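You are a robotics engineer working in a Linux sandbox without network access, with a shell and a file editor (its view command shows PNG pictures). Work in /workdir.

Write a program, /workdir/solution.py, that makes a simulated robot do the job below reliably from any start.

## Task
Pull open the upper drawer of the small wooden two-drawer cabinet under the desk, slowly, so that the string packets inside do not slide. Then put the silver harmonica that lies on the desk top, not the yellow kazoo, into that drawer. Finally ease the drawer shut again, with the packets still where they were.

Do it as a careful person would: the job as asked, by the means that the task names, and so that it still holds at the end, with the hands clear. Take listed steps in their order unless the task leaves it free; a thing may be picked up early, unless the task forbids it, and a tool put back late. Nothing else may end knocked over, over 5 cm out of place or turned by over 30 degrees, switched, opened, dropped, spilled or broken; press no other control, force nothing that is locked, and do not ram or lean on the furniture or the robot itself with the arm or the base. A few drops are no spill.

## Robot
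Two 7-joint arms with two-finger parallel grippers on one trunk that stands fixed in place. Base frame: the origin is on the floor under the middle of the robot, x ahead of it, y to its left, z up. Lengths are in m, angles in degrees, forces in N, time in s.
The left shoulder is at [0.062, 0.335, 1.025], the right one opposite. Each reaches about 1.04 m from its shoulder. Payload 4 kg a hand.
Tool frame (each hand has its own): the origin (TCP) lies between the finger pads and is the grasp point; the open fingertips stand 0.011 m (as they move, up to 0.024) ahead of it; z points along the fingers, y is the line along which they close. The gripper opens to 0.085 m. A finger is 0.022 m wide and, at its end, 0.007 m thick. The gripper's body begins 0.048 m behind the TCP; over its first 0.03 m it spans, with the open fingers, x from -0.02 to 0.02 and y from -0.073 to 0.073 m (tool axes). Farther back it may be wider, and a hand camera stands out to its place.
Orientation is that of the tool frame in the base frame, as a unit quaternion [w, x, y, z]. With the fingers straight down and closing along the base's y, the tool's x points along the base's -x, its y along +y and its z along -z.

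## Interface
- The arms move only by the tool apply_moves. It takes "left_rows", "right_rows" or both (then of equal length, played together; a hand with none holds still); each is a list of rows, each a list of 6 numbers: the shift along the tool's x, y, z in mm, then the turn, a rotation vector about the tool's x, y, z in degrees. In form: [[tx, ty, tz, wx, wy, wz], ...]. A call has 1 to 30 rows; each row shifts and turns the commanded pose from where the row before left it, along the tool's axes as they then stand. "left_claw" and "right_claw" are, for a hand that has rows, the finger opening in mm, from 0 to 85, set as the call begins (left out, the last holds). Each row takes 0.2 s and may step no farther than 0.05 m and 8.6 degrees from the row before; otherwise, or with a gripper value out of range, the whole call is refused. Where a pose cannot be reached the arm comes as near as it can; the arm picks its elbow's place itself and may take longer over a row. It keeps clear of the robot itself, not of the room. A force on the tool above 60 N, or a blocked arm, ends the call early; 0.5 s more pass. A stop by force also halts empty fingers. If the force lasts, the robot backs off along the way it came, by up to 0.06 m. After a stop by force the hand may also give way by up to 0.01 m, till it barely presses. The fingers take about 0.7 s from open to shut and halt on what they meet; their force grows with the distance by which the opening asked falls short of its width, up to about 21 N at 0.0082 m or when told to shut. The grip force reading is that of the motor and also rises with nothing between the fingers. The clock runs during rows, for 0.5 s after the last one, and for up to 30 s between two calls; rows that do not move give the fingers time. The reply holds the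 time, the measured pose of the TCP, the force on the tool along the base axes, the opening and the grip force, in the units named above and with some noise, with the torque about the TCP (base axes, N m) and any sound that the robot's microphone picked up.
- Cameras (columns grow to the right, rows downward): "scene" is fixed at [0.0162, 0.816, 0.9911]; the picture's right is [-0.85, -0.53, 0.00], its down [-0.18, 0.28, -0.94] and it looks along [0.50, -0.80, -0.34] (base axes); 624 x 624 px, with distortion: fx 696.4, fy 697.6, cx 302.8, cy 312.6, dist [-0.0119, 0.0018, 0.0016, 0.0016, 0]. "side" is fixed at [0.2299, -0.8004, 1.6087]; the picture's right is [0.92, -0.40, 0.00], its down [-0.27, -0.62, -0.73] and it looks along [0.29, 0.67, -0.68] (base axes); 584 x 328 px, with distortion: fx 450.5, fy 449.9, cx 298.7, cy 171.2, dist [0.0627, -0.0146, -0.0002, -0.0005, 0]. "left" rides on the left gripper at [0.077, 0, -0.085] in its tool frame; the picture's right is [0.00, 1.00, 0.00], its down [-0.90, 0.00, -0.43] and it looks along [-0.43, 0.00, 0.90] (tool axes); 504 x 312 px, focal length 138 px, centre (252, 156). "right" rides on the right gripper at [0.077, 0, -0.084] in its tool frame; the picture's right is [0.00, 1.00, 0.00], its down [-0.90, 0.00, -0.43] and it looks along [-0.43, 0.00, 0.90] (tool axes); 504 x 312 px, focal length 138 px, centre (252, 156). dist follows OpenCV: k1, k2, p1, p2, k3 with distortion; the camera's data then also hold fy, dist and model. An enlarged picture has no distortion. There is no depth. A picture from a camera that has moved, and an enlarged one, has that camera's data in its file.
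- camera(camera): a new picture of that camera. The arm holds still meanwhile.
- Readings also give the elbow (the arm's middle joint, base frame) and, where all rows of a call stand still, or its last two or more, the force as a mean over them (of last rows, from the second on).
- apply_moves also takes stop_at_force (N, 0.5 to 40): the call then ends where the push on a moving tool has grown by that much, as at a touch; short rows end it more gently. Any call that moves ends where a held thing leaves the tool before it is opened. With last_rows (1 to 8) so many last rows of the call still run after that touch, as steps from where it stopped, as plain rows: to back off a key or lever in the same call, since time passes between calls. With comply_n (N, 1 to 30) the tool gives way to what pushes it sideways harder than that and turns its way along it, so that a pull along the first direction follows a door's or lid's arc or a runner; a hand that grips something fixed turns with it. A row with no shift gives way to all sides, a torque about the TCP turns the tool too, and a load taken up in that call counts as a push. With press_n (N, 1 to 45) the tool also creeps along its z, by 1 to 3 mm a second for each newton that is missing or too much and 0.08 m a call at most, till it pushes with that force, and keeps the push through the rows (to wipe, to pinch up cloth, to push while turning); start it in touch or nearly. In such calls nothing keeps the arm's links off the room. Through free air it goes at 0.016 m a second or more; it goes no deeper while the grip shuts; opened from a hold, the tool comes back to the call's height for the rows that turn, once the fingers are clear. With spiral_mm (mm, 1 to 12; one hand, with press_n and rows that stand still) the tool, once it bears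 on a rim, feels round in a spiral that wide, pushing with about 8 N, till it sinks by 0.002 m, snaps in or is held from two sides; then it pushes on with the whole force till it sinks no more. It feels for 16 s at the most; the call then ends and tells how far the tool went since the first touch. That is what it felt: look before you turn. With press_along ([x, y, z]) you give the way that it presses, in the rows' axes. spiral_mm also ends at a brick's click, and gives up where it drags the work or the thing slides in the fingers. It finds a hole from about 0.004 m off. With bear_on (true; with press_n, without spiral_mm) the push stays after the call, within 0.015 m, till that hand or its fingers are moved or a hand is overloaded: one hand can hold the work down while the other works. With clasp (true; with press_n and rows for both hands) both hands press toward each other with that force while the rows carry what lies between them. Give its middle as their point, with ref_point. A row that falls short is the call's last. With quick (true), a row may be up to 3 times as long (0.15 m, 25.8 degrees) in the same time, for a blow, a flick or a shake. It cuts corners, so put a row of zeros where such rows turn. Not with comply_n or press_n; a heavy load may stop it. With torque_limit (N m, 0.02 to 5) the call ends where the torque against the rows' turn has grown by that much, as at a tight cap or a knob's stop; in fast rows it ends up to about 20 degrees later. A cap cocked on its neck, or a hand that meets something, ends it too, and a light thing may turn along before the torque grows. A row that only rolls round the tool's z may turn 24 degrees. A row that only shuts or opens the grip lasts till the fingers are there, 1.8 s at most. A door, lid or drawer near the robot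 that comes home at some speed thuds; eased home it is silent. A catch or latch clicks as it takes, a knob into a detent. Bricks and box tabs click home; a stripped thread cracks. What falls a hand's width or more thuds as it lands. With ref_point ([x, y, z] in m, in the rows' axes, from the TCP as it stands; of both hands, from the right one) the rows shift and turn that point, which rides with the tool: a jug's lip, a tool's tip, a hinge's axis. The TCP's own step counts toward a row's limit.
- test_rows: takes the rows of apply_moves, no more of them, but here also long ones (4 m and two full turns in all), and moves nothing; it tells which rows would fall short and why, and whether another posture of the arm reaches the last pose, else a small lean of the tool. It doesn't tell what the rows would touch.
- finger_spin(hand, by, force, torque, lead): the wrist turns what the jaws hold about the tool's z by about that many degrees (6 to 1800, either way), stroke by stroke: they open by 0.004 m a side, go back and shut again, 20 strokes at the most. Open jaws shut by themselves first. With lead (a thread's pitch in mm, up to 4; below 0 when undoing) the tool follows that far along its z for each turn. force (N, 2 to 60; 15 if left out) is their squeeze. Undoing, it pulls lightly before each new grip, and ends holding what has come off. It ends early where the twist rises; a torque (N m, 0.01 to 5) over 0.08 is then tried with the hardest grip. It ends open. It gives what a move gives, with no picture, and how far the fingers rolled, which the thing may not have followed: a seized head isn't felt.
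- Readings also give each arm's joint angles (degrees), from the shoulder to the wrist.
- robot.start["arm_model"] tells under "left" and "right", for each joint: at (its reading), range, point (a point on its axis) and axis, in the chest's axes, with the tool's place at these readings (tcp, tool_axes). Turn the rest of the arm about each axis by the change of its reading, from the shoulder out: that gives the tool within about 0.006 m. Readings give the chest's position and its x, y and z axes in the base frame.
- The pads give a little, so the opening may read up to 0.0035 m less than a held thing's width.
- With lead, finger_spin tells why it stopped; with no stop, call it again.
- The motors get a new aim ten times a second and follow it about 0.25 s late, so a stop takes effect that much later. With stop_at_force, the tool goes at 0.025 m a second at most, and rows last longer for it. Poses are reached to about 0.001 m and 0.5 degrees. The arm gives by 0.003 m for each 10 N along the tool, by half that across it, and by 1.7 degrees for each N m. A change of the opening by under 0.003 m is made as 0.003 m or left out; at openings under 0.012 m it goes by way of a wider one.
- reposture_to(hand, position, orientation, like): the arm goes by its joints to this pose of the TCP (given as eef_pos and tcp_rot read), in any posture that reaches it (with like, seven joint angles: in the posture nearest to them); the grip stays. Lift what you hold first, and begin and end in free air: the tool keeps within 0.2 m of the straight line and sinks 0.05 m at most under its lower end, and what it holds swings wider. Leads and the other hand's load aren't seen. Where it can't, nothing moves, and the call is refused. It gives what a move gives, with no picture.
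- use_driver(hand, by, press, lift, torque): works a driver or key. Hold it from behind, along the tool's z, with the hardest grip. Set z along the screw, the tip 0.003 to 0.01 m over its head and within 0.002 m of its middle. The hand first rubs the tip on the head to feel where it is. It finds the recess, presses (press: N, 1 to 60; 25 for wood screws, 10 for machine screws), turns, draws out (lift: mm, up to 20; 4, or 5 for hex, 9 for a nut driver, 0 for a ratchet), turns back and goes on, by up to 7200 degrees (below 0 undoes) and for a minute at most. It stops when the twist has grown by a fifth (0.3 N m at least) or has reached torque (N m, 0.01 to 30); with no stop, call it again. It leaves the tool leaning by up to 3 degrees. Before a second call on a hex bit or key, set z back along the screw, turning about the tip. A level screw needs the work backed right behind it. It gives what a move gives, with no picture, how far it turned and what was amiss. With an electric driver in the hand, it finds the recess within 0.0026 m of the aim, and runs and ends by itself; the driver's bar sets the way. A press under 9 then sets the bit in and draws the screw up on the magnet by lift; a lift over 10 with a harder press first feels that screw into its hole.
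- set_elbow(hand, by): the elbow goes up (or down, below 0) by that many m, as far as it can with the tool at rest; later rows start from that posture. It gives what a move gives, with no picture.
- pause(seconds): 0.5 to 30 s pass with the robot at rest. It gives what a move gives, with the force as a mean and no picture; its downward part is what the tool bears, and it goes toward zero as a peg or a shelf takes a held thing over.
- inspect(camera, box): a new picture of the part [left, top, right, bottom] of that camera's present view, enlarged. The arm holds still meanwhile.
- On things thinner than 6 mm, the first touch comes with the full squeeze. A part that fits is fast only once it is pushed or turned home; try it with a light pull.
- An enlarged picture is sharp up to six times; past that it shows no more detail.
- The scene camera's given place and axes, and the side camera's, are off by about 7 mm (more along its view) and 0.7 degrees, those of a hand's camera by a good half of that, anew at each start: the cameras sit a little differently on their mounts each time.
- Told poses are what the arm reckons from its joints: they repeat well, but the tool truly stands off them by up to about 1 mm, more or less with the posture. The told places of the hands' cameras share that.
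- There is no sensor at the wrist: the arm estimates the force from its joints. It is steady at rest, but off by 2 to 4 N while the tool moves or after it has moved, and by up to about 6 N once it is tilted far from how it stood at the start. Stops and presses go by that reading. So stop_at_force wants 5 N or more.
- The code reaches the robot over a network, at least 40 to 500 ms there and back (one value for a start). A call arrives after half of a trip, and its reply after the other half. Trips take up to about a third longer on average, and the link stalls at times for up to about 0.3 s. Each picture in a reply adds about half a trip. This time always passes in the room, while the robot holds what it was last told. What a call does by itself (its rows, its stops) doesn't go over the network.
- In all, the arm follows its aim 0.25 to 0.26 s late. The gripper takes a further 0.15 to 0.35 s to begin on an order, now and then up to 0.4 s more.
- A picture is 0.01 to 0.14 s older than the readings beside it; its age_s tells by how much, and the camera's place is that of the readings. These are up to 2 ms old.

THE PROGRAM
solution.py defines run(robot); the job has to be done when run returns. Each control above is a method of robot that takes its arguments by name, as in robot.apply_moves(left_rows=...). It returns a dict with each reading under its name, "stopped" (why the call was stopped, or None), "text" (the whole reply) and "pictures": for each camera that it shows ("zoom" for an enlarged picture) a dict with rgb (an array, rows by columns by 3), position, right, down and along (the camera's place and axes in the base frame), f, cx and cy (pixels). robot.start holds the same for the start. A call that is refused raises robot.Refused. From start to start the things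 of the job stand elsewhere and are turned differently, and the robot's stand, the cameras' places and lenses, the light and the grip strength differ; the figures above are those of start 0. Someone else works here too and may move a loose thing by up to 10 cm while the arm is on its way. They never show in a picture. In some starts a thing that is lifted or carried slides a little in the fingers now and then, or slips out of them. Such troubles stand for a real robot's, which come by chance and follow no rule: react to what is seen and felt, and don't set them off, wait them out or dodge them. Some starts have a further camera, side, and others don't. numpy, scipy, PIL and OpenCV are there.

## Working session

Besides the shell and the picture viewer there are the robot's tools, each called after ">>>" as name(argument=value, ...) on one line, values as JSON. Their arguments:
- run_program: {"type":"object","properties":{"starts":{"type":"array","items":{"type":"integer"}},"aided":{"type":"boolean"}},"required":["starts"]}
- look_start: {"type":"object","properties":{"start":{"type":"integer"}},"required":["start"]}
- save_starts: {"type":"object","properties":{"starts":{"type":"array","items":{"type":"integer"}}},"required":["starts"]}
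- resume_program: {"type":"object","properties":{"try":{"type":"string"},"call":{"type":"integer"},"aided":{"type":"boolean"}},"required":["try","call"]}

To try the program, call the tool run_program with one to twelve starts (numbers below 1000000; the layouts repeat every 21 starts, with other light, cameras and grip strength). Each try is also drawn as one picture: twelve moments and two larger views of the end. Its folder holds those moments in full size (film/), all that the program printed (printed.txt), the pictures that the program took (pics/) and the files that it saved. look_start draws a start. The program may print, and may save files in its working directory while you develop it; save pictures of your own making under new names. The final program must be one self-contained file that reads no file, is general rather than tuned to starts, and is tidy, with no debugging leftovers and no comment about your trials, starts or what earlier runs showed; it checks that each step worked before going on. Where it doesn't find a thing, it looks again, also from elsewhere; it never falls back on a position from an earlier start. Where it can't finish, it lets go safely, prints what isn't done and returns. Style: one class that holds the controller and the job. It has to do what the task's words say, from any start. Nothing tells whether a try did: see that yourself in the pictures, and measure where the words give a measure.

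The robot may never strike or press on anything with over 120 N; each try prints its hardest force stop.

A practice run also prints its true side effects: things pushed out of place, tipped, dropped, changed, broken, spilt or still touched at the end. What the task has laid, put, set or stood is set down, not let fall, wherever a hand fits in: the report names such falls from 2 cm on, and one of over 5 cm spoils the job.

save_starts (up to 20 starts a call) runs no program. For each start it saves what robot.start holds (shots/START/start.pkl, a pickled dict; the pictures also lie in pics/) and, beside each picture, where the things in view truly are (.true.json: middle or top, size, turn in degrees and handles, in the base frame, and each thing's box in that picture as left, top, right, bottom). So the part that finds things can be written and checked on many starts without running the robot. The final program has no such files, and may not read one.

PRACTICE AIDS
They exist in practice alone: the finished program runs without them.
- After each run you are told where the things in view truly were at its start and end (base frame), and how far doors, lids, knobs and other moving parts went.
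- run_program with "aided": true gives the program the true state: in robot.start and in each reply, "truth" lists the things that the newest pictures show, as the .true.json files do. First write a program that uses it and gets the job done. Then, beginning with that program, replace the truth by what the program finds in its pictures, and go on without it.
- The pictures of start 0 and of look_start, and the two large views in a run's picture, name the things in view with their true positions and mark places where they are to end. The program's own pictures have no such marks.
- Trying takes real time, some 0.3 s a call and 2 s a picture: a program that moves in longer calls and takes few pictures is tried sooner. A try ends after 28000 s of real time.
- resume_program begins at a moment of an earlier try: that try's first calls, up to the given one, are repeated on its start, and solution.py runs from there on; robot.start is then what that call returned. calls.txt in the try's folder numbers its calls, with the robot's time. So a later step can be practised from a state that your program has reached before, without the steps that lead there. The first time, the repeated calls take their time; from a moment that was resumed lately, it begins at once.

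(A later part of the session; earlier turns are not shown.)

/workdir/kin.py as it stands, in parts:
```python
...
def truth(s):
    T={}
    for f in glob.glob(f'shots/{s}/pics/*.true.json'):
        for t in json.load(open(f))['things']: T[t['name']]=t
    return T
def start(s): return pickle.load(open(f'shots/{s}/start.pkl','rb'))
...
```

```bash
cd /workdir && ls && cat dev/base.py && cat solution.py | sed -n '1,400p' | tail -n 170
```

```text
dev
grid.py
ik.py
kin.py
lg.sh
mont.py
pics
runs
shots
show.py
solution.py
start0
t.py
tab.py
vis.py
viz
import numpy as np, cv2, pickle
from scipy.spatial.transform import Rotation as Rot
UP=np.array([0,0,1.])
def unit(v): v=np.asarray(v,float); return v/np.linalg.norm(v)
def frame(z,x):
    z=unit(z); x=unit(np.asarray(x,float)-z*np.dot(x,z)); return np.column_stack([x,np.cross(z,x),z])
def heading(az,el):
    a,e=np.radians([az,el]); return np.array([np.cos(e)*np.cos(a),np.cos(e)*np.sin(a),-np.sin(e)])
def quat(R):
    q=Rot.from_matrix(R).as_quat(); return [float(q[3]),float(q[0]),float(q[1]),float(q[2])]
class X:
    def __init__(s,robot):
        s.r=robot; s.st=dict(robot.start); s.log=[]
    def call(s,name,**kw):
        o=getattr(s.r,name)(**kw); s.st.update({k:v for k,v in o.items()}); return o
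    def pose(s,h):
        q=s.st[h+'_tcp_rot']; return np.array(s.st[h+'_eef_pos']),Rot.from_quat(list(q[1:])+[q[0]]).as_matrix()
    def rows(s,h,p,R,v=0.15,w=30):
        p0,R0=s.pose(h); rv=Rot.from_matrix(R0.T@R).as_rotvec()
        n=int(np.ceil(max(np.linalg.norm(p-p0)/v,np.degrees(np.linalg.norm(rv))/w)*np.pi/2/0.2))+1
        u=(1-np.cos(np.linspace(0,np.pi,n+1)))/2
        P=[p0+(p-p0)*k for k in u]; Rs=[R0@Rot.from_rotvec(rv*k).as_matrix() for k in u]
        return [list(map(float,np.r_[Rs[i].T@(P[i+1]-P[i])*1000,np.degrees(Rot.from_matrix(Rs[i].T@Rs[i+1]).as_rotvec())])) for i in range(n)]
    def move(s,h,p,R,v=0.15,w=30,claw=None,**kw):
        p=np.asarray(p,float); rows=s.rows(h,p,R,v,w)
        for i in range(0,len(rows),30):
            k={h+'_rows':rows[i:i+30]}
            if claw is not None: k[h+'_claw']=claw
            o=s.call('apply_moves',**k,**kw)
            if o['stopped']: break
        s.show(h,p,R,o); return o
    def show(s,h,p,R,o):
        p1,R1=s.pose(h)
        print('t %.1f'%o['time'],h,'err',np.round((p1-p)*1000,1),'%.2f'%np.degrees(Rot.from_matrix(R1.T@R).magnitude()),'F',o[h+'_contact_force'],'w',o[h+'_gripper_width'],o[h+'_gripper_force'],'q',o[h+'_joint angles'],'elb',o[h+'_elbow'],o['stopped'],list(o.get('pictures',{})))
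    def repost(s,h,p,R,**kw):
        o=s.call('reposture_to',hand=h,position=[float(x) for x in p],orientation=quat(R),**kw); s.show(h,np.asarray(p),R,o); return o
    def claw(s,h,w):
        o=s.call('apply_moves',**{h+'_rows':[[0]*6]*3,h+'_claw':w}); s.show(h,*s.pose(h),o); return o
    def pic(s,c): return s.call('camera',camera=c)['pictures'][c]
    def zoom(s,c,pic,P,half):
        d=np.asarray(P)-pic['position']; z=d@pic['along']
        u=pic['cx']+pic['f']*(d@pic['right'])/z; v=pic['cy']+pic['f']*(d@pic['down'])/z
        o=s.call('inspect',camera=c,box=[int(u-half),int(v-half*.62),int(u+half),int(v+half*.62)])
        z=o['pictures']['zoom']; print('zoom',{k:(v if k!='rgb' else v.shape) for k,v in z.items()}); return z
    def thing(s,name):
        for t in s.st['truth'] if isinstance(s.st['truth'],list) else s.st['truth']['things']:
            if name in t['name']: return t
import numpy as np, cv2, pickle
from scipy.spatial.transform import Rotation as Rot
UP=np.array([0,0,1.])
def unit(v): v=np.asarray(v,float); return v/np.linalg.norm(v)
def frame(z,x):
    z=unit(z); x=unit(np.asarray(x,float)-z*np.dot(x,z)); return np.column_stack([x,np.cross(z,x),z])
def heading(az,el):
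    a,e=np.radians([az,el]); return np.array([np.cos(e)*np.cos(a),np.cos(e)*np.sin(a),-np.sin(e)])
def quat(R):
    q=Rot.from_matrix(R).as_quat(); return [float(q[3]),float(q[0]),float(q[1]),float(q[2])]
class X:
    def __init__(s,robot):
        s.r=robot; s.st=dict(robot.start); s.log=[]
    def call(s,name,**kw):
        o=getattr(s.r,name)(**kw); s.st.update({k:v for k,v in o.items()}); return o
    def pose(s,h):
        q=s.st[h+'_tcp_rot']; return np.array(s.st[h+'_eef_pos']),Rot.from_quat(list(q[1:])+[q[0]]).as_matrix()
    def rows(s,h,p,R,v=0.15,w=30):
        p0,R0=s.pose(h); rv=Rot.from_matrix(R0.T@R).as_rotvec()
        n=int(np.ceil(max(np.linalg.norm(p-p0)/v,np.degrees(np.linalg.norm(rv))/w)*np.pi/2/0.2))+1
        u=(1-np.cos(np.linspace(0,np.pi,n+1)))/2
        P=[p0+(p-p0)*k for k in u]; Rs=[R0@Rot.from_rotvec(rv*k).as_matrix() for k in u]
        return [list(map(float,np.r_[Rs[i].T@(P[i+1]-P[i])*1000,np.degrees(Rot.from_matrix(Rs[i].T@Rs[i+1]).as_rotvec())])) for i in range(n)]
    def move(s,h,p,R,v=0.15,w=30,claw=None,**kw):
        p=np.asarray(p,float); rows=s.rows(h,p,R,v,w)
        for i in range(0,len(rows),30):
            k={h+'_rows':rows[i:i+30]}
            if claw is not None: k[h+'_claw']=claw
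            o=s.call('apply_moves',**k,**kw)
            if o['stopped']: break
        s.show(h,p,R,o); return o
    def show(s,h,p,R,o):
        p1,R1=s.pose(h)
        print('t %.1f'%o['time'],h,'err',np.round((p1-p)*1000,1),'%.2f'%np.degrees(Rot.from_matrix(R1.T@R).magnitude()),'F',o[h+'_contact_force'],'w',o[h+'_gripper_width'],o[h+'_gripper_force'],'q',o[h+'_joint angles'],'elb',o[h+'_elbow'],o['stopped'],list(o.get('pictures',{})))
    def repost(s,h,p,R,**kw):
        o=s.call('reposture_to',hand=h,position=[float(x) for x in p],orientation=quat(R),**kw); s.show(h,np.asarray(p),R,o); return o
    def claw(s,h,w):
        o=s.call('apply_moves',**{h+'_rows':[[0]*6]*3,h+'_claw':w}); s.show(h,*s.pose(h),o); return o
    def pic(s,c): return s.call('camera',camera=c)['pictures'][c]
    def zoom(s,c,pic,P,half):
        d=np.asarray(P)-pic['position']; z=d@pic['along']
        u=pic['cx']+pic['f']*(d@pic['right'])/z; v=pic['cy']+pic['f']*(d@pic['down'])/z
        o=s.call('inspect',camera=c,box=[int(u-half),int(v-half*.62),int(u+half),int(v+half*.62)])
        z=o['pictures']['zoom']; print('zoom',{k:(v if k!='rgb' else v.shape) for k,v in z.items()}); return z
    def thing(s,name):
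        for t in s.st['truth'] if isinstance(s.st['truth'],list) else s.st['truth']['things']:
            if name in t['name']: return t
import sys, json
def run(robot):
    out=sys.stdout; sys.stdout=open('log.txt','w')
    try: job(robot)
    finally: sys.stdout.close(); sys.stdout=out
def job(robot):
    s=X(robot); TR={}
    H=np.array(s.thing('drawer')['handles'][0]); ax=unit([-1,-1,0]); al=np.cross(UP,ax)
    face=H-ax*0.031; face[2]=0
    at=lambda r,d,z: face+al*r-ax*d+UP*z
    def G(az,e): return frame(heading(az,e),heading(az,e-90))
    SH=np.array([0.062,0.335,1.025]); h='left'
    stretch=lambda p,R: np.linalg.norm(p-0.3095*R[:,2]-SH)
    def keep(tag,p):
        TR[tag]=dict(pic=p,truth=s.st.get('truth'),pose=s.pose(h)); pickle.dump(TR,open('data.pkl','wb')); return p
    def zoom(c,pic,P):
        d=np.asarray(P)-pic['position']; z=d@pic['along']
        u=pic['cx']+pic['f']*(d@pic['right'])/z; v=pic['cy']+pic['f']*(d@pic['down'])/z
        hw=max(np.ptp(u)/2,np.ptp(v)/2*504/312,42); u0=np.clip((u.max()+u.min())/2,hw,504-hw); v0=np.clip((v.max()+v.min())/2,hw*.619,312-hw*.619)
        return s.call('inspect',camera=c,box=[int(u0-hw),int(v0-hw*.619),int(u0+hw),int(v0+hw*.619)])['pictures']['zoom']
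    front=[at(r,-0.03,z) for r in(-.25,.25) for z in(0,0.58)]
    for c in('left','right'): keep('front_'+c,zoom(c,robot.start['pictures'][c],front))
    p,R=s.pose('right'); s.move('right',[0.42,-0.38,1.0],R,v=0.2)
    T=0.34
    for psi in range(10,40,5):
        R=frame(heading(45,35),al); R=R@Rot.from_rotvec([0,np.radians(psi),0]).as_matrix()
        if max(stretch(H,R),stretch(H+ax*T,R))<0.705: break
    RH=R; print('psi',psi,stretch(H,R),stretch(H+ax*T,R),R[:,2])
    def take(tr,first):
        bar=H+ax*tr; p=bar-RH[:,2]*0.006
        o=max(0.17,tr+0.06)
        if first: s.repost(h,H+ax*o+UP*0.41,RH,like=[20,50,0,110,0,-40,90])
        else: s.move(h,H+ax*o+UP*0.3,RH,v=0.2,w=40)
        s.move(h,H+ax*o+UP*0.13,RH,v=0.2,claw=30)
        s.move(h,p-RH[:,2]*0.07,RH)
        pic=keep('bar%d'%first,s.pic(h)); keep('barz%d'%first,zoom(h,pic,[bar+al*r+UP*z for r in(-.07,.07) for z in(-.03,.03)]))
        s.move(h,p-RH[:,2]*0.02+ax*0.006,RH,v=0.08)
        s.move(h,p+ax*0.006,RH,v=0.02,stop_at_force=6)
        if first:
            s.move(h,p-ax*0.02,RH,v=0.015,stop_at_force=6)
            print('TOUCH',(s.pose(h)[0]-bar)@ax); p=s.pose(h)[0]+ax*0.003
        s.move(h,p,RH,v=0.02)
        s.claw(h,0)
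    def slide(d,v=0.045,**kw):
        p,R=s.pose(h); n=int(np.ceil(abs(d)/v*np.pi/2/5.6))
        for k in range(n):
            p,R=s.pose(h); o=s.move(h,p+ax*d/n,R,v=v,**kw)
            if o['stopped']: break
    def leave(tr):
        s.claw(h,30); p,R=s.pose(h); s.move(h,p-R[:,2]*0.06,R,v=0.08)
        s.move(h,H+ax*max(0.17,tr+0.06)+UP*0.13,RH)
        s.move(h,H+ax*max(0.17,tr+0.06)+UP*0.3,RH,v=0.2)
    take(0,1); slide(T,comply_n=8); leave(T)
    s.move(h,at(-0.14,-0.24,0.76),G(-45,65),v=0.2,w=40,claw=85)
    pic=keep('drawer',s.pic(h)); keep('drawerz',zoom(h,pic,[at(r,d,0.378) for r in(-.19,.19) for d in(-T,0.05)]))
    s.move(h,at(-0.02,-0.12,0.92),G(-5,55),v=0.2,w=40)
    pic=keep('desk',s.pic(h)); t=s.thing('harmonica'); C=np.array(t['centre'])
    keep('deskz',zoom(h,pic,[C+[a,b,0] for a in(-.1,.1) for b in(-.1,.1)]))
    def plan(t):
        C=np.array(t['centre']); best=None
        for e in range(70,41,-2):
            for m in range(-36,37,2):
                for fl in(0,180):
                    az=(t['yaw']+m+fl+180)%360-180; R=G(az,e)
                    p=C-heading(az,0)*0.004; p[2]=0.7+0.003+0.0228*np.sin(np.radians(e))+0.011*np.cos(np.radians(e))
                    if abs(az)>95 or stretch(p,R)>0.724 or stretch(p+UP*0.05,R)>0.728: continue
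                    c=abs(m)/10+(70-e)/15
                    if best is None or c<best[0]: best=(c,p,R,az,e,m)
        return best
    for k in range(6):
        t=s.thing('harmonica'); print(t); C=np.array(t['centre']); b=plan(t)
        if b is None:
            v=C-SH; az=np.degrees(np.arctan2(v[1],v[0]))
            for e in range(60,29,-2):
                R=G(az,e); tip=R[:,2]*0.0235-R[:,0]*0.011; p=C+UP*0.01-tip
                if stretch(p+UP*0.02,R)<0.726: break
            print('drag e',e)
            s.move(h,p-R[:,2]*0.07+UP*0.02,R,v=0.2,w=40); keep('pre_drag%d'%k,s.pic(h))
            s.move(h,p+UP*0.012,R,claw=0); s.move(h,p-UP*0.01,R,v=0.02,stop_at_force=5)
            down=[float(x) for x in R.T@-UP]; p0=s.pose(h)[0]
            s.move(h,p0,R,press_n=7,press_along=down)
            g=at(0.14,0.0,C[2])-C; g=g*min(1,0.14/np.linalg.norm(g))
            s.move(h,p0+g,R,v=0.04,press_n=7,press_along=down)
            s.move(h,s.pose(h)[0]+UP*0.03,R,v=0.05)
            s.move(h,s.pose(h)[0]+UP*0.03-R[:,2]*0.06,R,claw=85); keep('post_drag%d'%k,s.pic(h)); continue
        _,p,R,az,e,m=b; print('grasp az,e,m',az,e,m)
        s.move(h,p-R[:,2]*0.06+UP*0.025,R,v=0.2,w=40,claw=85)
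        keep('pre%d'%k,s.pic(h)); t2=s.thing('harmonica')
        if np.linalg.norm(np.array(t2['centre'])-C)>0.004: print('MOVED',t2); continue
        s.move(h,p+UP*0.025,R); s.move(h,p,R,v=0.025,stop_at_force=6)
        keep('around%d'%k,s.pic(h)); print(s.thing('harmonica'))
        s.claw(h,0); s.move(h,p+UP*0.05,R,v=0.05)
        keep('held%d'%k,s.pic(h)); print(s.thing('harmonica'))
        if s.st[h+'_gripper_width']>0.02: break
        s.claw(h,85)
    z=p[2]+0.05; RP=G(-45,e); q=at(0.05,-T+0.128,z)
    for tag,(pp,RR) in enumerate(((at(0.08,-0.05,z),RP),(q,RP),(q*[1,1,0]+UP*0.55,RP),(q*[1,1,0]+UP*(p[2]-0.7+0.378+0.03),RP))):
        o=s.move(h,pp,RR,v=0.12,w=30); keep('carry%d'%tag,s.pic(h)); print(s.thing('harmonica'))
        if o['stopped']:
            s.call('pause',seconds=1); keep('lost',s.pic(h)); print(s.thing('harmonica')); return
    s.move(h,pp-UP*0.04,RP,v=0.02,stop_at_force=5); print('SET',s.pose(h)[0][2]-pp[2]+0.03)
    s.claw(h,45); s.move(h,q*[1,1,0]+UP*0.6,RP); keep('placed',s.pic(h)); print(s.thing('harmonica'))
    s.move(h,at(-0.14,-0.24,0.76),G(-45,65),v=0.2,w=40,claw=85)
    pic=keep('drawer2',s.pic(h)); keep('drawer2z',zoom(h,pic,[at(r,d,0.378) for r in(-.19,.19) for d in(-T,0.05)]))
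    take(T,0); slide(-T+0.02,comply_n=8); slide(-0.024,v=0.01,stop_at_force=12); print('SHUT',(s.pose(h)[0]-H)@ax)
    leave(0); keep('end',s.pic(h))
```

```bash
cd /workdir && cat kin.py ik.py vis.py grid.py show.py lg.sh && cat t.py | head -150; ls runs; ls shots/0 shots/0/pics
```

```text
import numpy as np, pickle, json, glob
from scipy.spatial.transform import Rotation as Rot
def truth(s):
    T={}
    for f in glob.glob(f'shots/{s}/pics/*.true.json'):
        for t in json.load(open(f))['things']: T[t['name']]=t
    return T
def start(s): return pickle.load(open(f'shots/{s}/start.pkl','rb'))
if __name__=='__main__':
    d=start(0); m=d['arm_model']['left']; P=np.array(m['point'])
    print(np.linalg.norm(P[3]-P[1]),np.linalg.norm(P[5]-P[3]),np.linalg.norm(np.array(m['tcp'])-P[5]))
    S={'L':np.array([0.062,0.335,1.025]),'R':np.array([0.062,-0.335,1.025])}
    for s in range(21):
        T=truth(s); h=np.array(T['top pedestal drawer']['handles'][0]); ax=np.array([-1,-1,0])/2**.5
        out=f'{s:2d} '
        for a in 'LR':
            for el,yaw in((30,0),(30,20),(40,0),(40,20)):
                y=np.radians(45+(-yaw if a=='L' else yaw*0.25)); e=np.radians(el)
                z=np.array([np.cos(e)*np.cos(y),np.cos(e)*np.sin(y),-np.sin(e)])
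                out+=' %s %.3f/%.3f'%(a,np.linalg.norm(h-0.3095*z-S[a]),np.linalg.norm(h+0.3*ax-0.3095*z-S[a]))
        H=np.array(T['harmonica']['centre'])
        for a in 'LR':
            v=H-S[a]; az=np.degrees(np.arctan2(v[1],v[0]))
            out+=' | %s %.3f mis %3.0f'%(a,np.linalg.norm(v),(T['harmonica']['yaw']-az+90)%180-90)
        print(out)
    for s in range(0,40,3):
        d=start(s)
        for a in('left','right'):
            p=d['pictures'][a]; q=d[a+'_tcp_rot']; R=Rot.from_quat(q[1:]+q[:1]).as_matrix()
            print(s,a,np.round(R.T@(p['position']-d[a+'_eef_pos']),4),np.round(R.T@p['along'],3),p['f'],p['rgb'].shape,end=' ;')
        print()
from kin import *
import sys; sys.path.insert(0,'dev')
from base import *
d=start(0); CH=np.array(d['chest position'])
def fk(h,q):
    m=d['arm_model'][h]; R=np.eye(3); t=CH.copy(); P=[];A=[]
    for a,p,ang in zip(np.array(m['axis']),np.array(m['point']),np.radians(np.array(q)-m['at'])):
        P.append(R@p+t); A.append(R@a); Q=Rot.from_rotvec(unit(a)*ang).as_matrix(); t=t+R@(p-Q@p); R=R@Q
    return R@m['tcp']+t,R@np.array(m['tool_axes']).T,np.array(P),np.array(A)
def step(h,q,p,R,pref=None,it=5):
    q=np.array(q,float)
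    for _ in range(it):
        p0,R0,P,A=fk(h,q); J=np.vstack([np.cross(A,p0-P).T,A.T*0.3])
        e=np.r_[p-p0,0.3*Rot.from_matrix(R@R0.T).as_rotvec()]
        Ji=J.T@np.linalg.inv(J@J.T+1e-4*np.eye(6)); dq=Ji@e
        if pref is not None: dq+=(np.eye(7)-Ji@J)@np.radians(pref(q))*0.3
        q+=np.degrees(dq)*min(1,0.3/np.abs(dq).max())
    return q
def track(h,q,p,R,n=30):
    p0,R0,_,_=fk(h,q); rv=Rot.from_matrix(R0.T@R).as_rotvec()
    for u in np.linspace(0,1,n)[1:]: q=step(h,q,p0+(p-p0)*u,R0@Rot.from_rotvec(rv*u).as_matrix(),it=2)
    return q
if __name__=='__main__':
    import re
    for f,h in(('runs/003_start0/printed.txt','right'),('runs/008_start2/log.txt','left')):
        Q=[json.loads(re.search(r' q (\[.*?\])',l).group(1)) for l in open(f) if l.startswith('t ') and h in l[:20]]
        for a,b in zip(Q,Q[1:]):
            if np.abs(np.subtract(a,b)).max()>18:
                p,R,_,_=fk(h,b); print(np.round(b),np.round(track(h,a,p,R)-b))
import numpy as np, cv2, json
from scipy.spatial.transform import Rotation as Rot
def load(path):
    c=json.load(open(path.replace('.png','.json')))
    c={k:(np.array(v) if isinstance(v,list) else v) for k,v in c.items()}
    c['rgb']=cv2.imread(path)[:,:,::-1].copy(); return c
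def project(c,P):
    d=np.asarray(P)-c['position']; z=d@c['along']; x=d@c['right']/z; y=d@c['down']/z
    if 'dist' in c:
        k1,k2,p1,p2,k3=c['dist'][:5]; r=x*x+y*y; g=1+k1*r+k2*r*r+k3*r**3
        x,y=x*g+2*p1*x*y+p2*(r+2*x*x),y*g+p1*(r+2*y*y)+2*p2*x*y
    return np.stack([c['cx']+c['f']*x,c['cy']+c.get('fy',c['f'])*y],-1),z
def rect(c,o,ex,ey,xr,yr,res,gridstep=None):
    xs=np.arange(xr[0],xr[1],res); ys=np.arange(yr[1],yr[0],-res)
    P=o+xs[None,:,None]*ex+ys[:,None,None]*ey
    uv,z=project(c,P); uv[z<0.01]=-10
    im=cv2.remap(c['rgb'],uv.astype(np.float32)-0.5,None,cv2.INTER_LINEAR)[:,:,::-1].copy()
    if gridstep:
        ov=im.copy()
        for g in np.arange(np.ceil(xr[0]/gridstep),xr[1]/gridstep)*gridstep:
            u=int(round((g-xr[0])/res)); cv2.line(ov,(u,0),(u,len(ys)),(0,255,0),1); cv2.putText(im,'%d'%round(g*1000),(u+1,10),0,0.35,(255,255,0),1);cv2.putText(ov,'%d'%round(g*1000),(u+1,10),0,0.35,(255,255,0),1)
        for g in np.arange(np.ceil(yr[0]/gridstep),yr[1]/gridstep)*gridstep:
            v=int(round((yr[1]-g)/res)); cv2.line(ov,(0,v),(len(xs),v),(0,255,0),1); cv2.putText(im,'%d'%round(g*1000),(1,v-1),0,0.35,(255,255,0),1);cv2.putText(ov,'%d'%round(g*1000),(1,v-1),0,0.35,(255,255,0),1)
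        im=cv2.addWeighted(im,0.65,ov,0.35,0)
    return im
import sys,cv2,numpy as np,os
def grid(ims,nc,out,scale=1.0):
    ims=[cv2.resize(i,None,fx=scale,fy=scale,interpolation=cv2.INTER_AREA) if scale!=1 else i for i in ims]
    H=max(i.shape[0] for i in ims);W=max(i.shape[1] for i in ims)
    nr=(len(ims)+nc-1)//nc
    M=np.zeros((H*nr,W*nc,3),np.uint8)
    for k,i in enumerate(ims): M[k//nc*H:k//nc*H+i.shape[0],k%nc*W:k%nc*W+i.shape[1]]=i
    cv2.imwrite(out,M)
if __name__=='__main__':
    ims=[]
    for f in sys.argv[3:]:
        im=cv2.imread(f); cv2.putText(im,f.split('/')[1][-9:]+' '+os.path.basename(f)[:-4],(5,15),0,0.45,(0,255,0),1); ims.append(im)
    grid(ims,int(sys.argv[1]),'viz/g.png',float(sys.argv[2]))
import sys,pickle,cv2
from grid import grid
ims=[]
for a in sys.argv[3:]:
    run,tags=a.split(':'); D=pickle.load(open(f'runs/{run}/data.pkl','rb'))
    for t in tags.split(','):
        im=D[t]['pic']['rgb'][:,:,::-1].copy(); cv2.putText(im,run[4:]+' '+t,(5,15),0,0.5,(0,255,0),1); ims.append(im)
grid(ims,int(sys.argv[1]),'viz/g.png',float(sys.argv[2]))
sed -E "s/stopped in row/STOP/; s/\(left hand\): the force on the tool changed.*got/touch/; s/ None \[\]//; s/ left err//; s/ elb \[[^]]*\]//; s/'name': 'harmonica', //; s/'size': \[[^]]*\], //; s/, 'foot_top_z.*//; s/, / /g" $1 | cut -c1-${2:-190}
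from kin import *
from vis import *
import time,os
from scipy import optimize, ndimage
UP=np.array([0,0,1.])
def wood(pic):
    rgb=cv2.GaussianBlur(pic['rgb'].astype(np.float32),(0,0),1.0)
    g,b=rgb[...,1],rgb[...,2]
    return np.clip((g-b)/(g+b+10)/0.15,-1,1)
def sample(pic,img,P):
    uv,z=project(pic,P); uv[z<0.02]=-9
    return ndimage.map_coordinates(img,[uv[...,1]-.5,uv[...,0]-.5],order=1,cval=0)
def shell(m,W=0.21,D=0.55,z0=0.045,z1=0.538,step=0.05):
    pts=[]
    xs=np.linspace(-W+.03,W-.03,8); ys=np.linspace(.03,D-.03,6); zs=np.linspace(z0+.04,z1-.04,6)
    for z in(z0-m,z1+m):
        pts+=[(x,-m,z) for x in xs]+[(sg*(W+m),y,z) for y in ys for sg in(-1,1)]
    pts+=[(sg*(W+m),-m,z) for z in zs for sg in(-1,1)]
    return np.array(pts)
def place(pts,x,y,a):
    c,s=np.cos(a),np.sin(a)  # a = heading into the cabinet
    return np.stack([x+s*pts[:,0]+c*pts[:,1],y-c*pts[:,0]+s*pts[:,1],pts[:,2]],-1)
def coarse(pics):
    res=0.0125; xs=np.arange(-0.5,1.9,res); ys=np.arange(-1.5,1.5,res); pad=56
    X,Y=np.meshgrid(xs,ys,indexing='ij')
    inner,outer=shell(-0.015),shell(0.015)
    Ws=[wood(p) for p in pics]
    maps={z:sum(sample(p,w,np.stack([X,Y,X*0+z],-1)) for p,w in zip(pics,Ws)) for z in set(inner[:,2])|set(outer[:,2])}
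    angs=np.radians(np.arange(-120,121,4)); S=[]
    for a in angs:
        sc=0
        for pts,sg in((inner,1),(outer,-0.8)):
            for x,y,z in place(pts,0,0,a):
                i,j=int(round(x/res))+pad,int(round(y/res))+pad
                sc=sc+sg*maps[z][i:i+len(xs)-2*pad,j:j+len(ys)-2*pad]
        S.append(sc/len(inner)/len(pics))
    S=np.array(S); pk=np.argwhere(S==ndimage.maximum_filter(S,size=(9,13,13)))
    pk=sorted(pk,key=lambda k:-S[tuple(k)])[:4]
    return [(xs[i+pad],ys[j+pad],angs[k],S[k,i,j]) for k,i,j in pk]
def fine(pics,x0):
    Ws=[wood(p) for p in pics]; x=np.array(x0[:3])
    for m in(0.012,0.005):
        i,o=shell(-m),shell(m)
        f=lambda v:-sum((sample(p,w,place(i,*v))-sample(p,w,place(o,*v))).mean() for p,w in zip(pics,Ws))/len(pics)
        r=optimize.minimize(f,x,method='Nelder-Mead',options=dict(initial_simplex=np.vstack([x,x+np.diag([m,m,m*4])]),xatol=3e-4,fatol=1e-3)); x=r.x
    return x,-r.fun
for s in range(0,80,1):
    d=start(s); T=truth(s); hd=np.array(T['top pedestal drawer']['handles'][0]); face=hd[:2]+0.031*np.array([.707,.707])
    pics=[d['pictures'][h] for h in('left','right')]
    t=time.time(); c=coarse(pics); x,f=fine(pics,c[0])
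    e=x[:2]-face; e=np.array([e@[.707,-.707],e@[.707,.707]])
    if s%8==0 or np.linalg.norm(e)>0.012: print(s,np.round(e*1000),'%.1f'%(np.degrees(x[2])-45),'%.2f'%f,[(round(np.degrees(k[2])),round(float(k[3]),2)) for k in c],'%.1fs'%(time.time()-t))
003_start0
004_start6
005_start6
008_start1
008_start19
008_start2
shots/0:
pics
start.pkl

shots/0/pics:
000_left.json
000_left.png
000_left.true.json
000_right.json
000_right.png
000_right.true.json
000_scene.json
000_scene.png
000_scene.true.json
000_side.json
000_side.png
000_side.true.json
```

```bash
cd /workdir && python3 show.py 3 1.0 008_start2:front_left,front_right,bar1,barz1,drawer,drawerz,desk,deskz,pre_drag0,post_drag0,pre1,held1 && python3 - <<'E'
from kin import *
for s in range(21):
    T=truth(s); h=np.array(T['top pedestal drawer']['handles'][0]); H=T.get('harmonica')
    print(s,h[:2],np.round(H['centre'],3),round(H['yaw']), start(s)['chest position'], start(s)['left_eef_pos'], start(s)['right_eef_pos'])
print(list(T))
E
```

```text
0 [0.634 0.169] [0.934 0.029 0.709] -159 [0.0001, 0.0, 1.0246] [0.5308, 0.3334, 0.9908] [0.6026, -0.1439, 0.8976]
1 [0.74  0.205] [0.939 0.17  0.709] 153 [0.0, -0.0001, 1.0248] [0.5606, 0.2903, 0.8956] [0.5199, -0.1584, 0.9541]
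2 [0.705 0.24 ] [ 0.952 -0.052  0.709] -33 [0.0001, -0.0001, 1.0247] [0.5156, 0.3571, 1.0043] [0.5262, -0.1328, 0.9854]
3 [0.634 0.169] [0.758 0.055 0.709] 44 [-0.0, -0.0001, 1.0247] [0.5491, 0.367, 1.0053] [0.5438, -0.2277, 0.9519]
4 [0.74  0.205] [0.863 0.07  0.709] 178 [0.0, 0.0001, 1.0249] [0.5153, 0.3292, 0.9745] [0.5076, -0.1956, 1.0053]
5 [0.705 0.24 ] [0.863 0.21  0.709] 28 [-0.0001, 0.0, 1.0247] [0.6031, 0.4643, 0.9201] [0.5309, -0.1132, 0.9415]
6 [0.67  0.134] [0.948 0.006 0.709] -98 [-0.0001, 0.0001, 1.0246] [0.5462, 0.3091, 0.98] [0.56, -0.2814, 0.9451]
7 [0.634 0.169] [0.847 0.072 0.709] -31 [-0.0001, -0.0001, 1.0248] [0.524, 0.3439, 0.9468] [0.512, -0.1821, 1.005]
8 [0.634 0.169] [0.925 0.093 0.709] 115 [-0.0, -0.0001, 1.0247] [0.6034, 0.3575, 0.9067] [0.5251, -0.1402, 0.9088]
9 [0.67  0.134] [0.863 0.021 0.709] 49 [0.0, -0.0002, 1.0249] [0.553, 0.2965, 0.9766] [0.5082, -0.1919, 0.9882]
10 [0.776 0.169] [0.822 0.08  0.709] 153 [-0.0001, 0.0001, 1.0248] [0.5647, 0.2724, 0.9447] [0.5592, -0.1899, 0.9287]
11 [0.74  0.134] [0.832 0.072 0.709] 55 [0.0, -0.0001, 1.0247] [0.5183, 0.2959, 0.9575] [0.5651, -0.2717, 0.9753]
12 [0.74  0.134] [0.87  0.112 0.709] 145 [0.0001, -0.0, 1.0247] [0.562, 0.278, 0.8953] [0.5087, -0.1904, 0.9706]
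13 [0.74  0.205] [0.815 0.172 0.709] 26 [0.0001, 0.0001, 1.0246] [0.5168, 0.3549, 0.9588] [0.5141, -0.1766, 0.9541]
14 [0.74  0.205] [0.856 0.089 0.709] -33 [0.0003, -0.0, 1.0248] [0.607, 0.3638, 0.9071] [0.5121, -0.1817, 0.9975]
15 [0.67  0.134] [0.966 0.109 0.709] 41 [-0.0002, 0.0, 1.0248] [0.5397, 0.3202, 0.9904] [0.5139, -0.177, 1.0053]
16 [0.74  0.204] [0.868 0.142 0.709] -73 [-0.0, 0.0, 1.0248] [0.5023, 0.3752, 0.9974] [0.5284, -0.1259, 0.9195]
17 [0.705 0.169] [0.805 0.115 0.709] -108 [0.0001, 0.0001, 1.0248] [0.5838, 0.313, 0.9383] [0.5307, -0.1194, 0.9911]
18 [0.634 0.169] [0.835 0.279 0.709] -131 [-0.0002, -0.0001, 1.0248] [0.5321, 0.3313, 0.9431] [0.5283, -0.1279, 0.9762]
19 [0.705 0.099] [0.842 0.087 0.709] 178 [0.0, 0.0001, 1.0246] [0.5709, 0.259, 0.9383] [0.5686, -0.264, 0.9063]
20 [0.705 0.169] [ 0.819 -0.001  0.709] -19 [-0.0001, 0.0001, 1.0249] [0.5064, 0.1964, 0.9658] [0.4928, -0.2285, 0.9838]
['top pedestal drawer', 'harmonica']
```

View /workdir/viz/g.png

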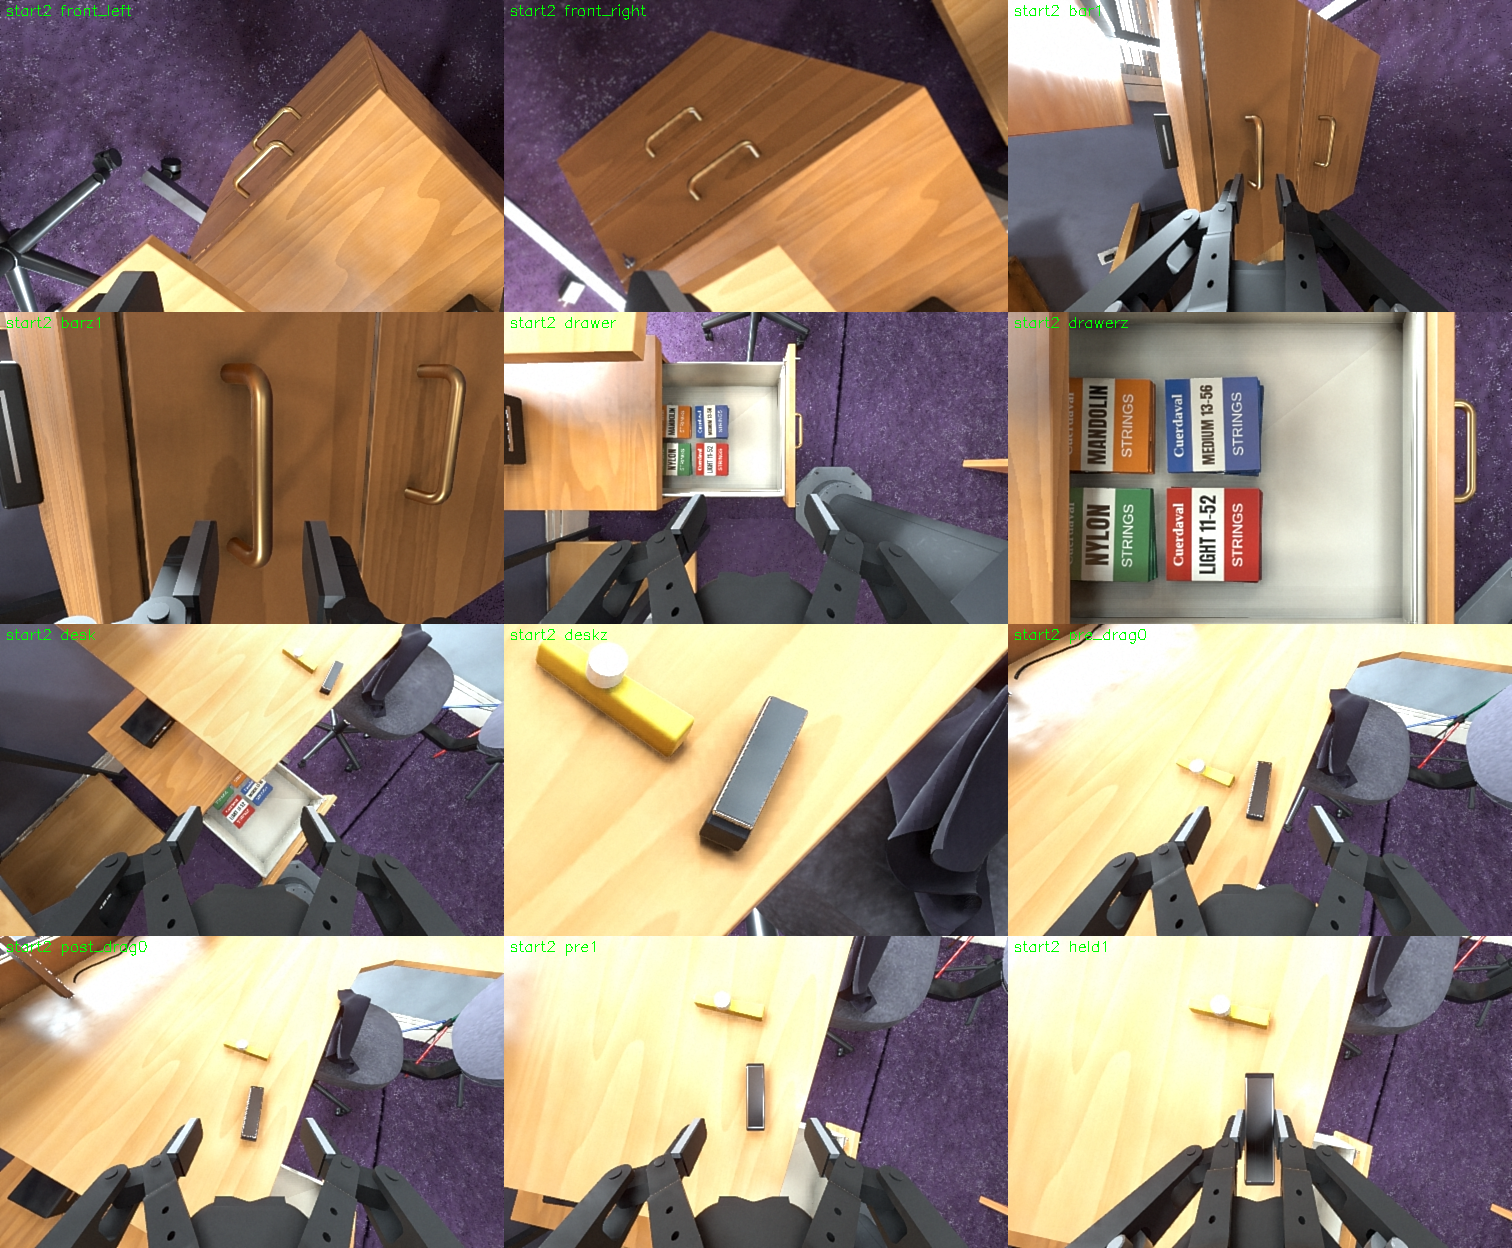

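```bash
cd /workdir && python3 - <<'E'
from kin import *
d=start(0); m=d['arm_model']['left']; print({k:np.round(v,3).tolist() for k,v in m.items()}); print(d['arm_model']['right']['range'], d['arm_model']['right']['point'][1]); print([k for k in d]); print({k:type(v) for k,v in d['pictures']['left'].items()})
E
ls runs/008_start2 runs/008_start2/pics | head -30; head -c 600 runs/008_start2/calls.txt; cat runs/008_start2/pics/*left.json | head -c 500; grep -n "right err" runs/003_start0/printed.txt | cut -c1-200 | head -20
```

```text
runs/008_start2:
calls.txt
data.pkl
film
film.png
log.txt
pics
printed.txt
solution.py

runs/008_start2/pics:
000_left.json
000_left.png
000_right.json
000_right.png
000_scene.json
000_scene.png
000_side.json
000_side.png
001_zoom.json
001_zoom.png
002_zoom.json
002_zoom.png
009_left.json
009_left.png
010_zoom.json
010_zoom.png
028_left.json
028_left.png
029_zoom.json
1 0.1 s inspect
2 0.4 s inspect
3 3.6 s apply_moves
4 18.6 s reposture_to
5 21.8 s apply_moves
6 24.3 s apply_moves
7 24.4 s camera
8 24.7 s inspect
9 26.6 s apply_moves
10 29.1 s apply_moves
11 31.6 s apply_moves
12 32.9 s apply_moves
13 34.7 s apply_moves
14 39.6 s apply_moves
15 44.4 s apply_moves
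16 49.3 s apply_moves
17 51.4 s apply_moves
18 53.5 s apply_moves
19 54.3 s apply_moves
20 55.1 s apply_moves
21 58.8 s apply_moves
22 59.0 s camera
23 59.2 s inspect
24 62.1 s apply_moves
25 62.2 s camera
26 62.5 s inspect
27 66.6 s apply_moves
28 66.7 s camera
29 69.0 s apply_moves
30 71.3 s app{"position": [0.4388, 0.3566, 1.0876], "right": [-0.0011, 1.0, -0.0005], "down": [0.9029, 0.0012, 0.4298], "along": [0.4298, -0.0, -0.9029], "f": 138.2, "cx": 252.0, "cy": 156.0, "age_s": 0.038}{"position": [0.6396, 0.106, 0.5625], "right": [-0.4065, -0.4022, -0.8204], "down": [-0.8351, 0.528, 0.1549], "along": [0.3709, 0.748, -0.5504], "f": 138.2, "cx": 252.0, "cy": 156.0, "age_s": 0.021}{"position": [0.4825, 0.1686, 0.8677], "right": [-0.7068, -0.7074, 0.0049], "down": [-0.7074, 0.7068, 0.00362:t 6.7 right err [0.2 0.1 0.1] 0.28 F [-0.4, 0.1, 1.9] w 0.0852 0.0 q [17.7, 56.0, -21.8, 135.4, -9.7, -43.6, 29.1] elb [0.3931, -0.2298, 1.262] None []
23:t 10.3 right err [-0.2  0.1  0.2] 0.06 F [-1.2, -1.2, 2.3] w 0.0852 0.1 q [17.4, 95.4, -17.2, 110.7, 15.2, -78.2, 27.2] elb [0.4619, -0.21, 0.9872] None []
25:t 16.8 right err [0.  0.4 0.4] 0.36 F [0.1, -0.3, 2.8] w 0.0299 0.1 q [2.3, 111.6, -53.5, 86.2, 6.8, -47.2, -18.4] elb [0.4529, -0.322, 0.875] None []
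27:t 22.9 right err [-0.6 -0.2 -0.1] 0.38 F [-1.1, -0.8, 3.8] w 0.0299 0.2 q [10.3, 115.3, -55.8, 65.8, 7.4, -34.6, -21.0] elb [0.4379, -0.269, 0.8499] None []
50:t 28.8 right err [-1.1  0.1  0.6] 0.10 F [-2.2, -0.4, 2.6] w 0.0299 0.2 q [13.0, 116.5, -56.7, 60.0, 7.4, -32.0, -21.9] elb [0.4309, -0.2532, 0.8419] stopped in row 16 (right hand): the force on th
52:t 31.5 right err [0. 0. 0.] 0.00 F [-1.4, 0.2, 3.6] w 0.0095 21.0 q [13.1, 116.4, -56.6, 60.0, 7.4, -32.0, -21.8] elb [0.4312, -0.2521, 0.8421] None []
76:t 37.2 right err [0.3 1.  1.1] 0.32 F [0.8, 4.7, 6.2] w 0.0095 20.6 q [3.2, 116.4, -49.3, 80.7, 14.0, -46.3, -24.9] elb [0.439, -0.3158, 0.842] None []
98:t 42.1 right err [-0.4  0.   1.2] 0.19 F [-0.4, 3.9, 7.1] w 0.0095 20.7 q [-4.7, 117.0, -39.8, 96.5, 21.0, -58.6, -27.9] elb [0.435, -0.3679, 0.8371] None []
120:t 47.1 right err [0.4 0.5 1. ] 0.18 F [1.3, 5.1, 8.2] w 0.0095 20.9 q [-14.1, 120.4, -30.0, 107.9, 30.3, -68.5, -26.7] elb [0.4121, -0.425, 0.815] None []
142:t 49.3 right err [0. 0. 0.] 0.00 F [-1.8, 0.8, 5.1] w 0.0299 0.1 q [-14.1, 120.4, -30.0, 108.0, 30.2, -68.6, -26.7] elb [0.4121, -0.425, 0.815] None []
143:t 52.2 right err [-1.4 -1.2 -1.4] 0.70 F [-1.9, 0.3, 4.2] w 0.0304 0.0 q [-19.1, 119.5, -24.8, 118.3, 33.1, -75.3, -24.2] elb [0.4051, -0.456, 0.8201] None []Traceback (most recent call last):
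  File "<stdin>", line 2, in <module>
    return _wrapfunc(a, 'round', decimals=decimals, out=out)
    return _wrapit(obj, method, *args, **kwds)
    result = getattr(arr, method)(*args, **kwds)
numpy._core._exceptions._UFuncOutputCastingError: Cannot cast ufunc 'multiply' output from dtype('float64') to dtype('bool') with casting rule 'same_kind'
```

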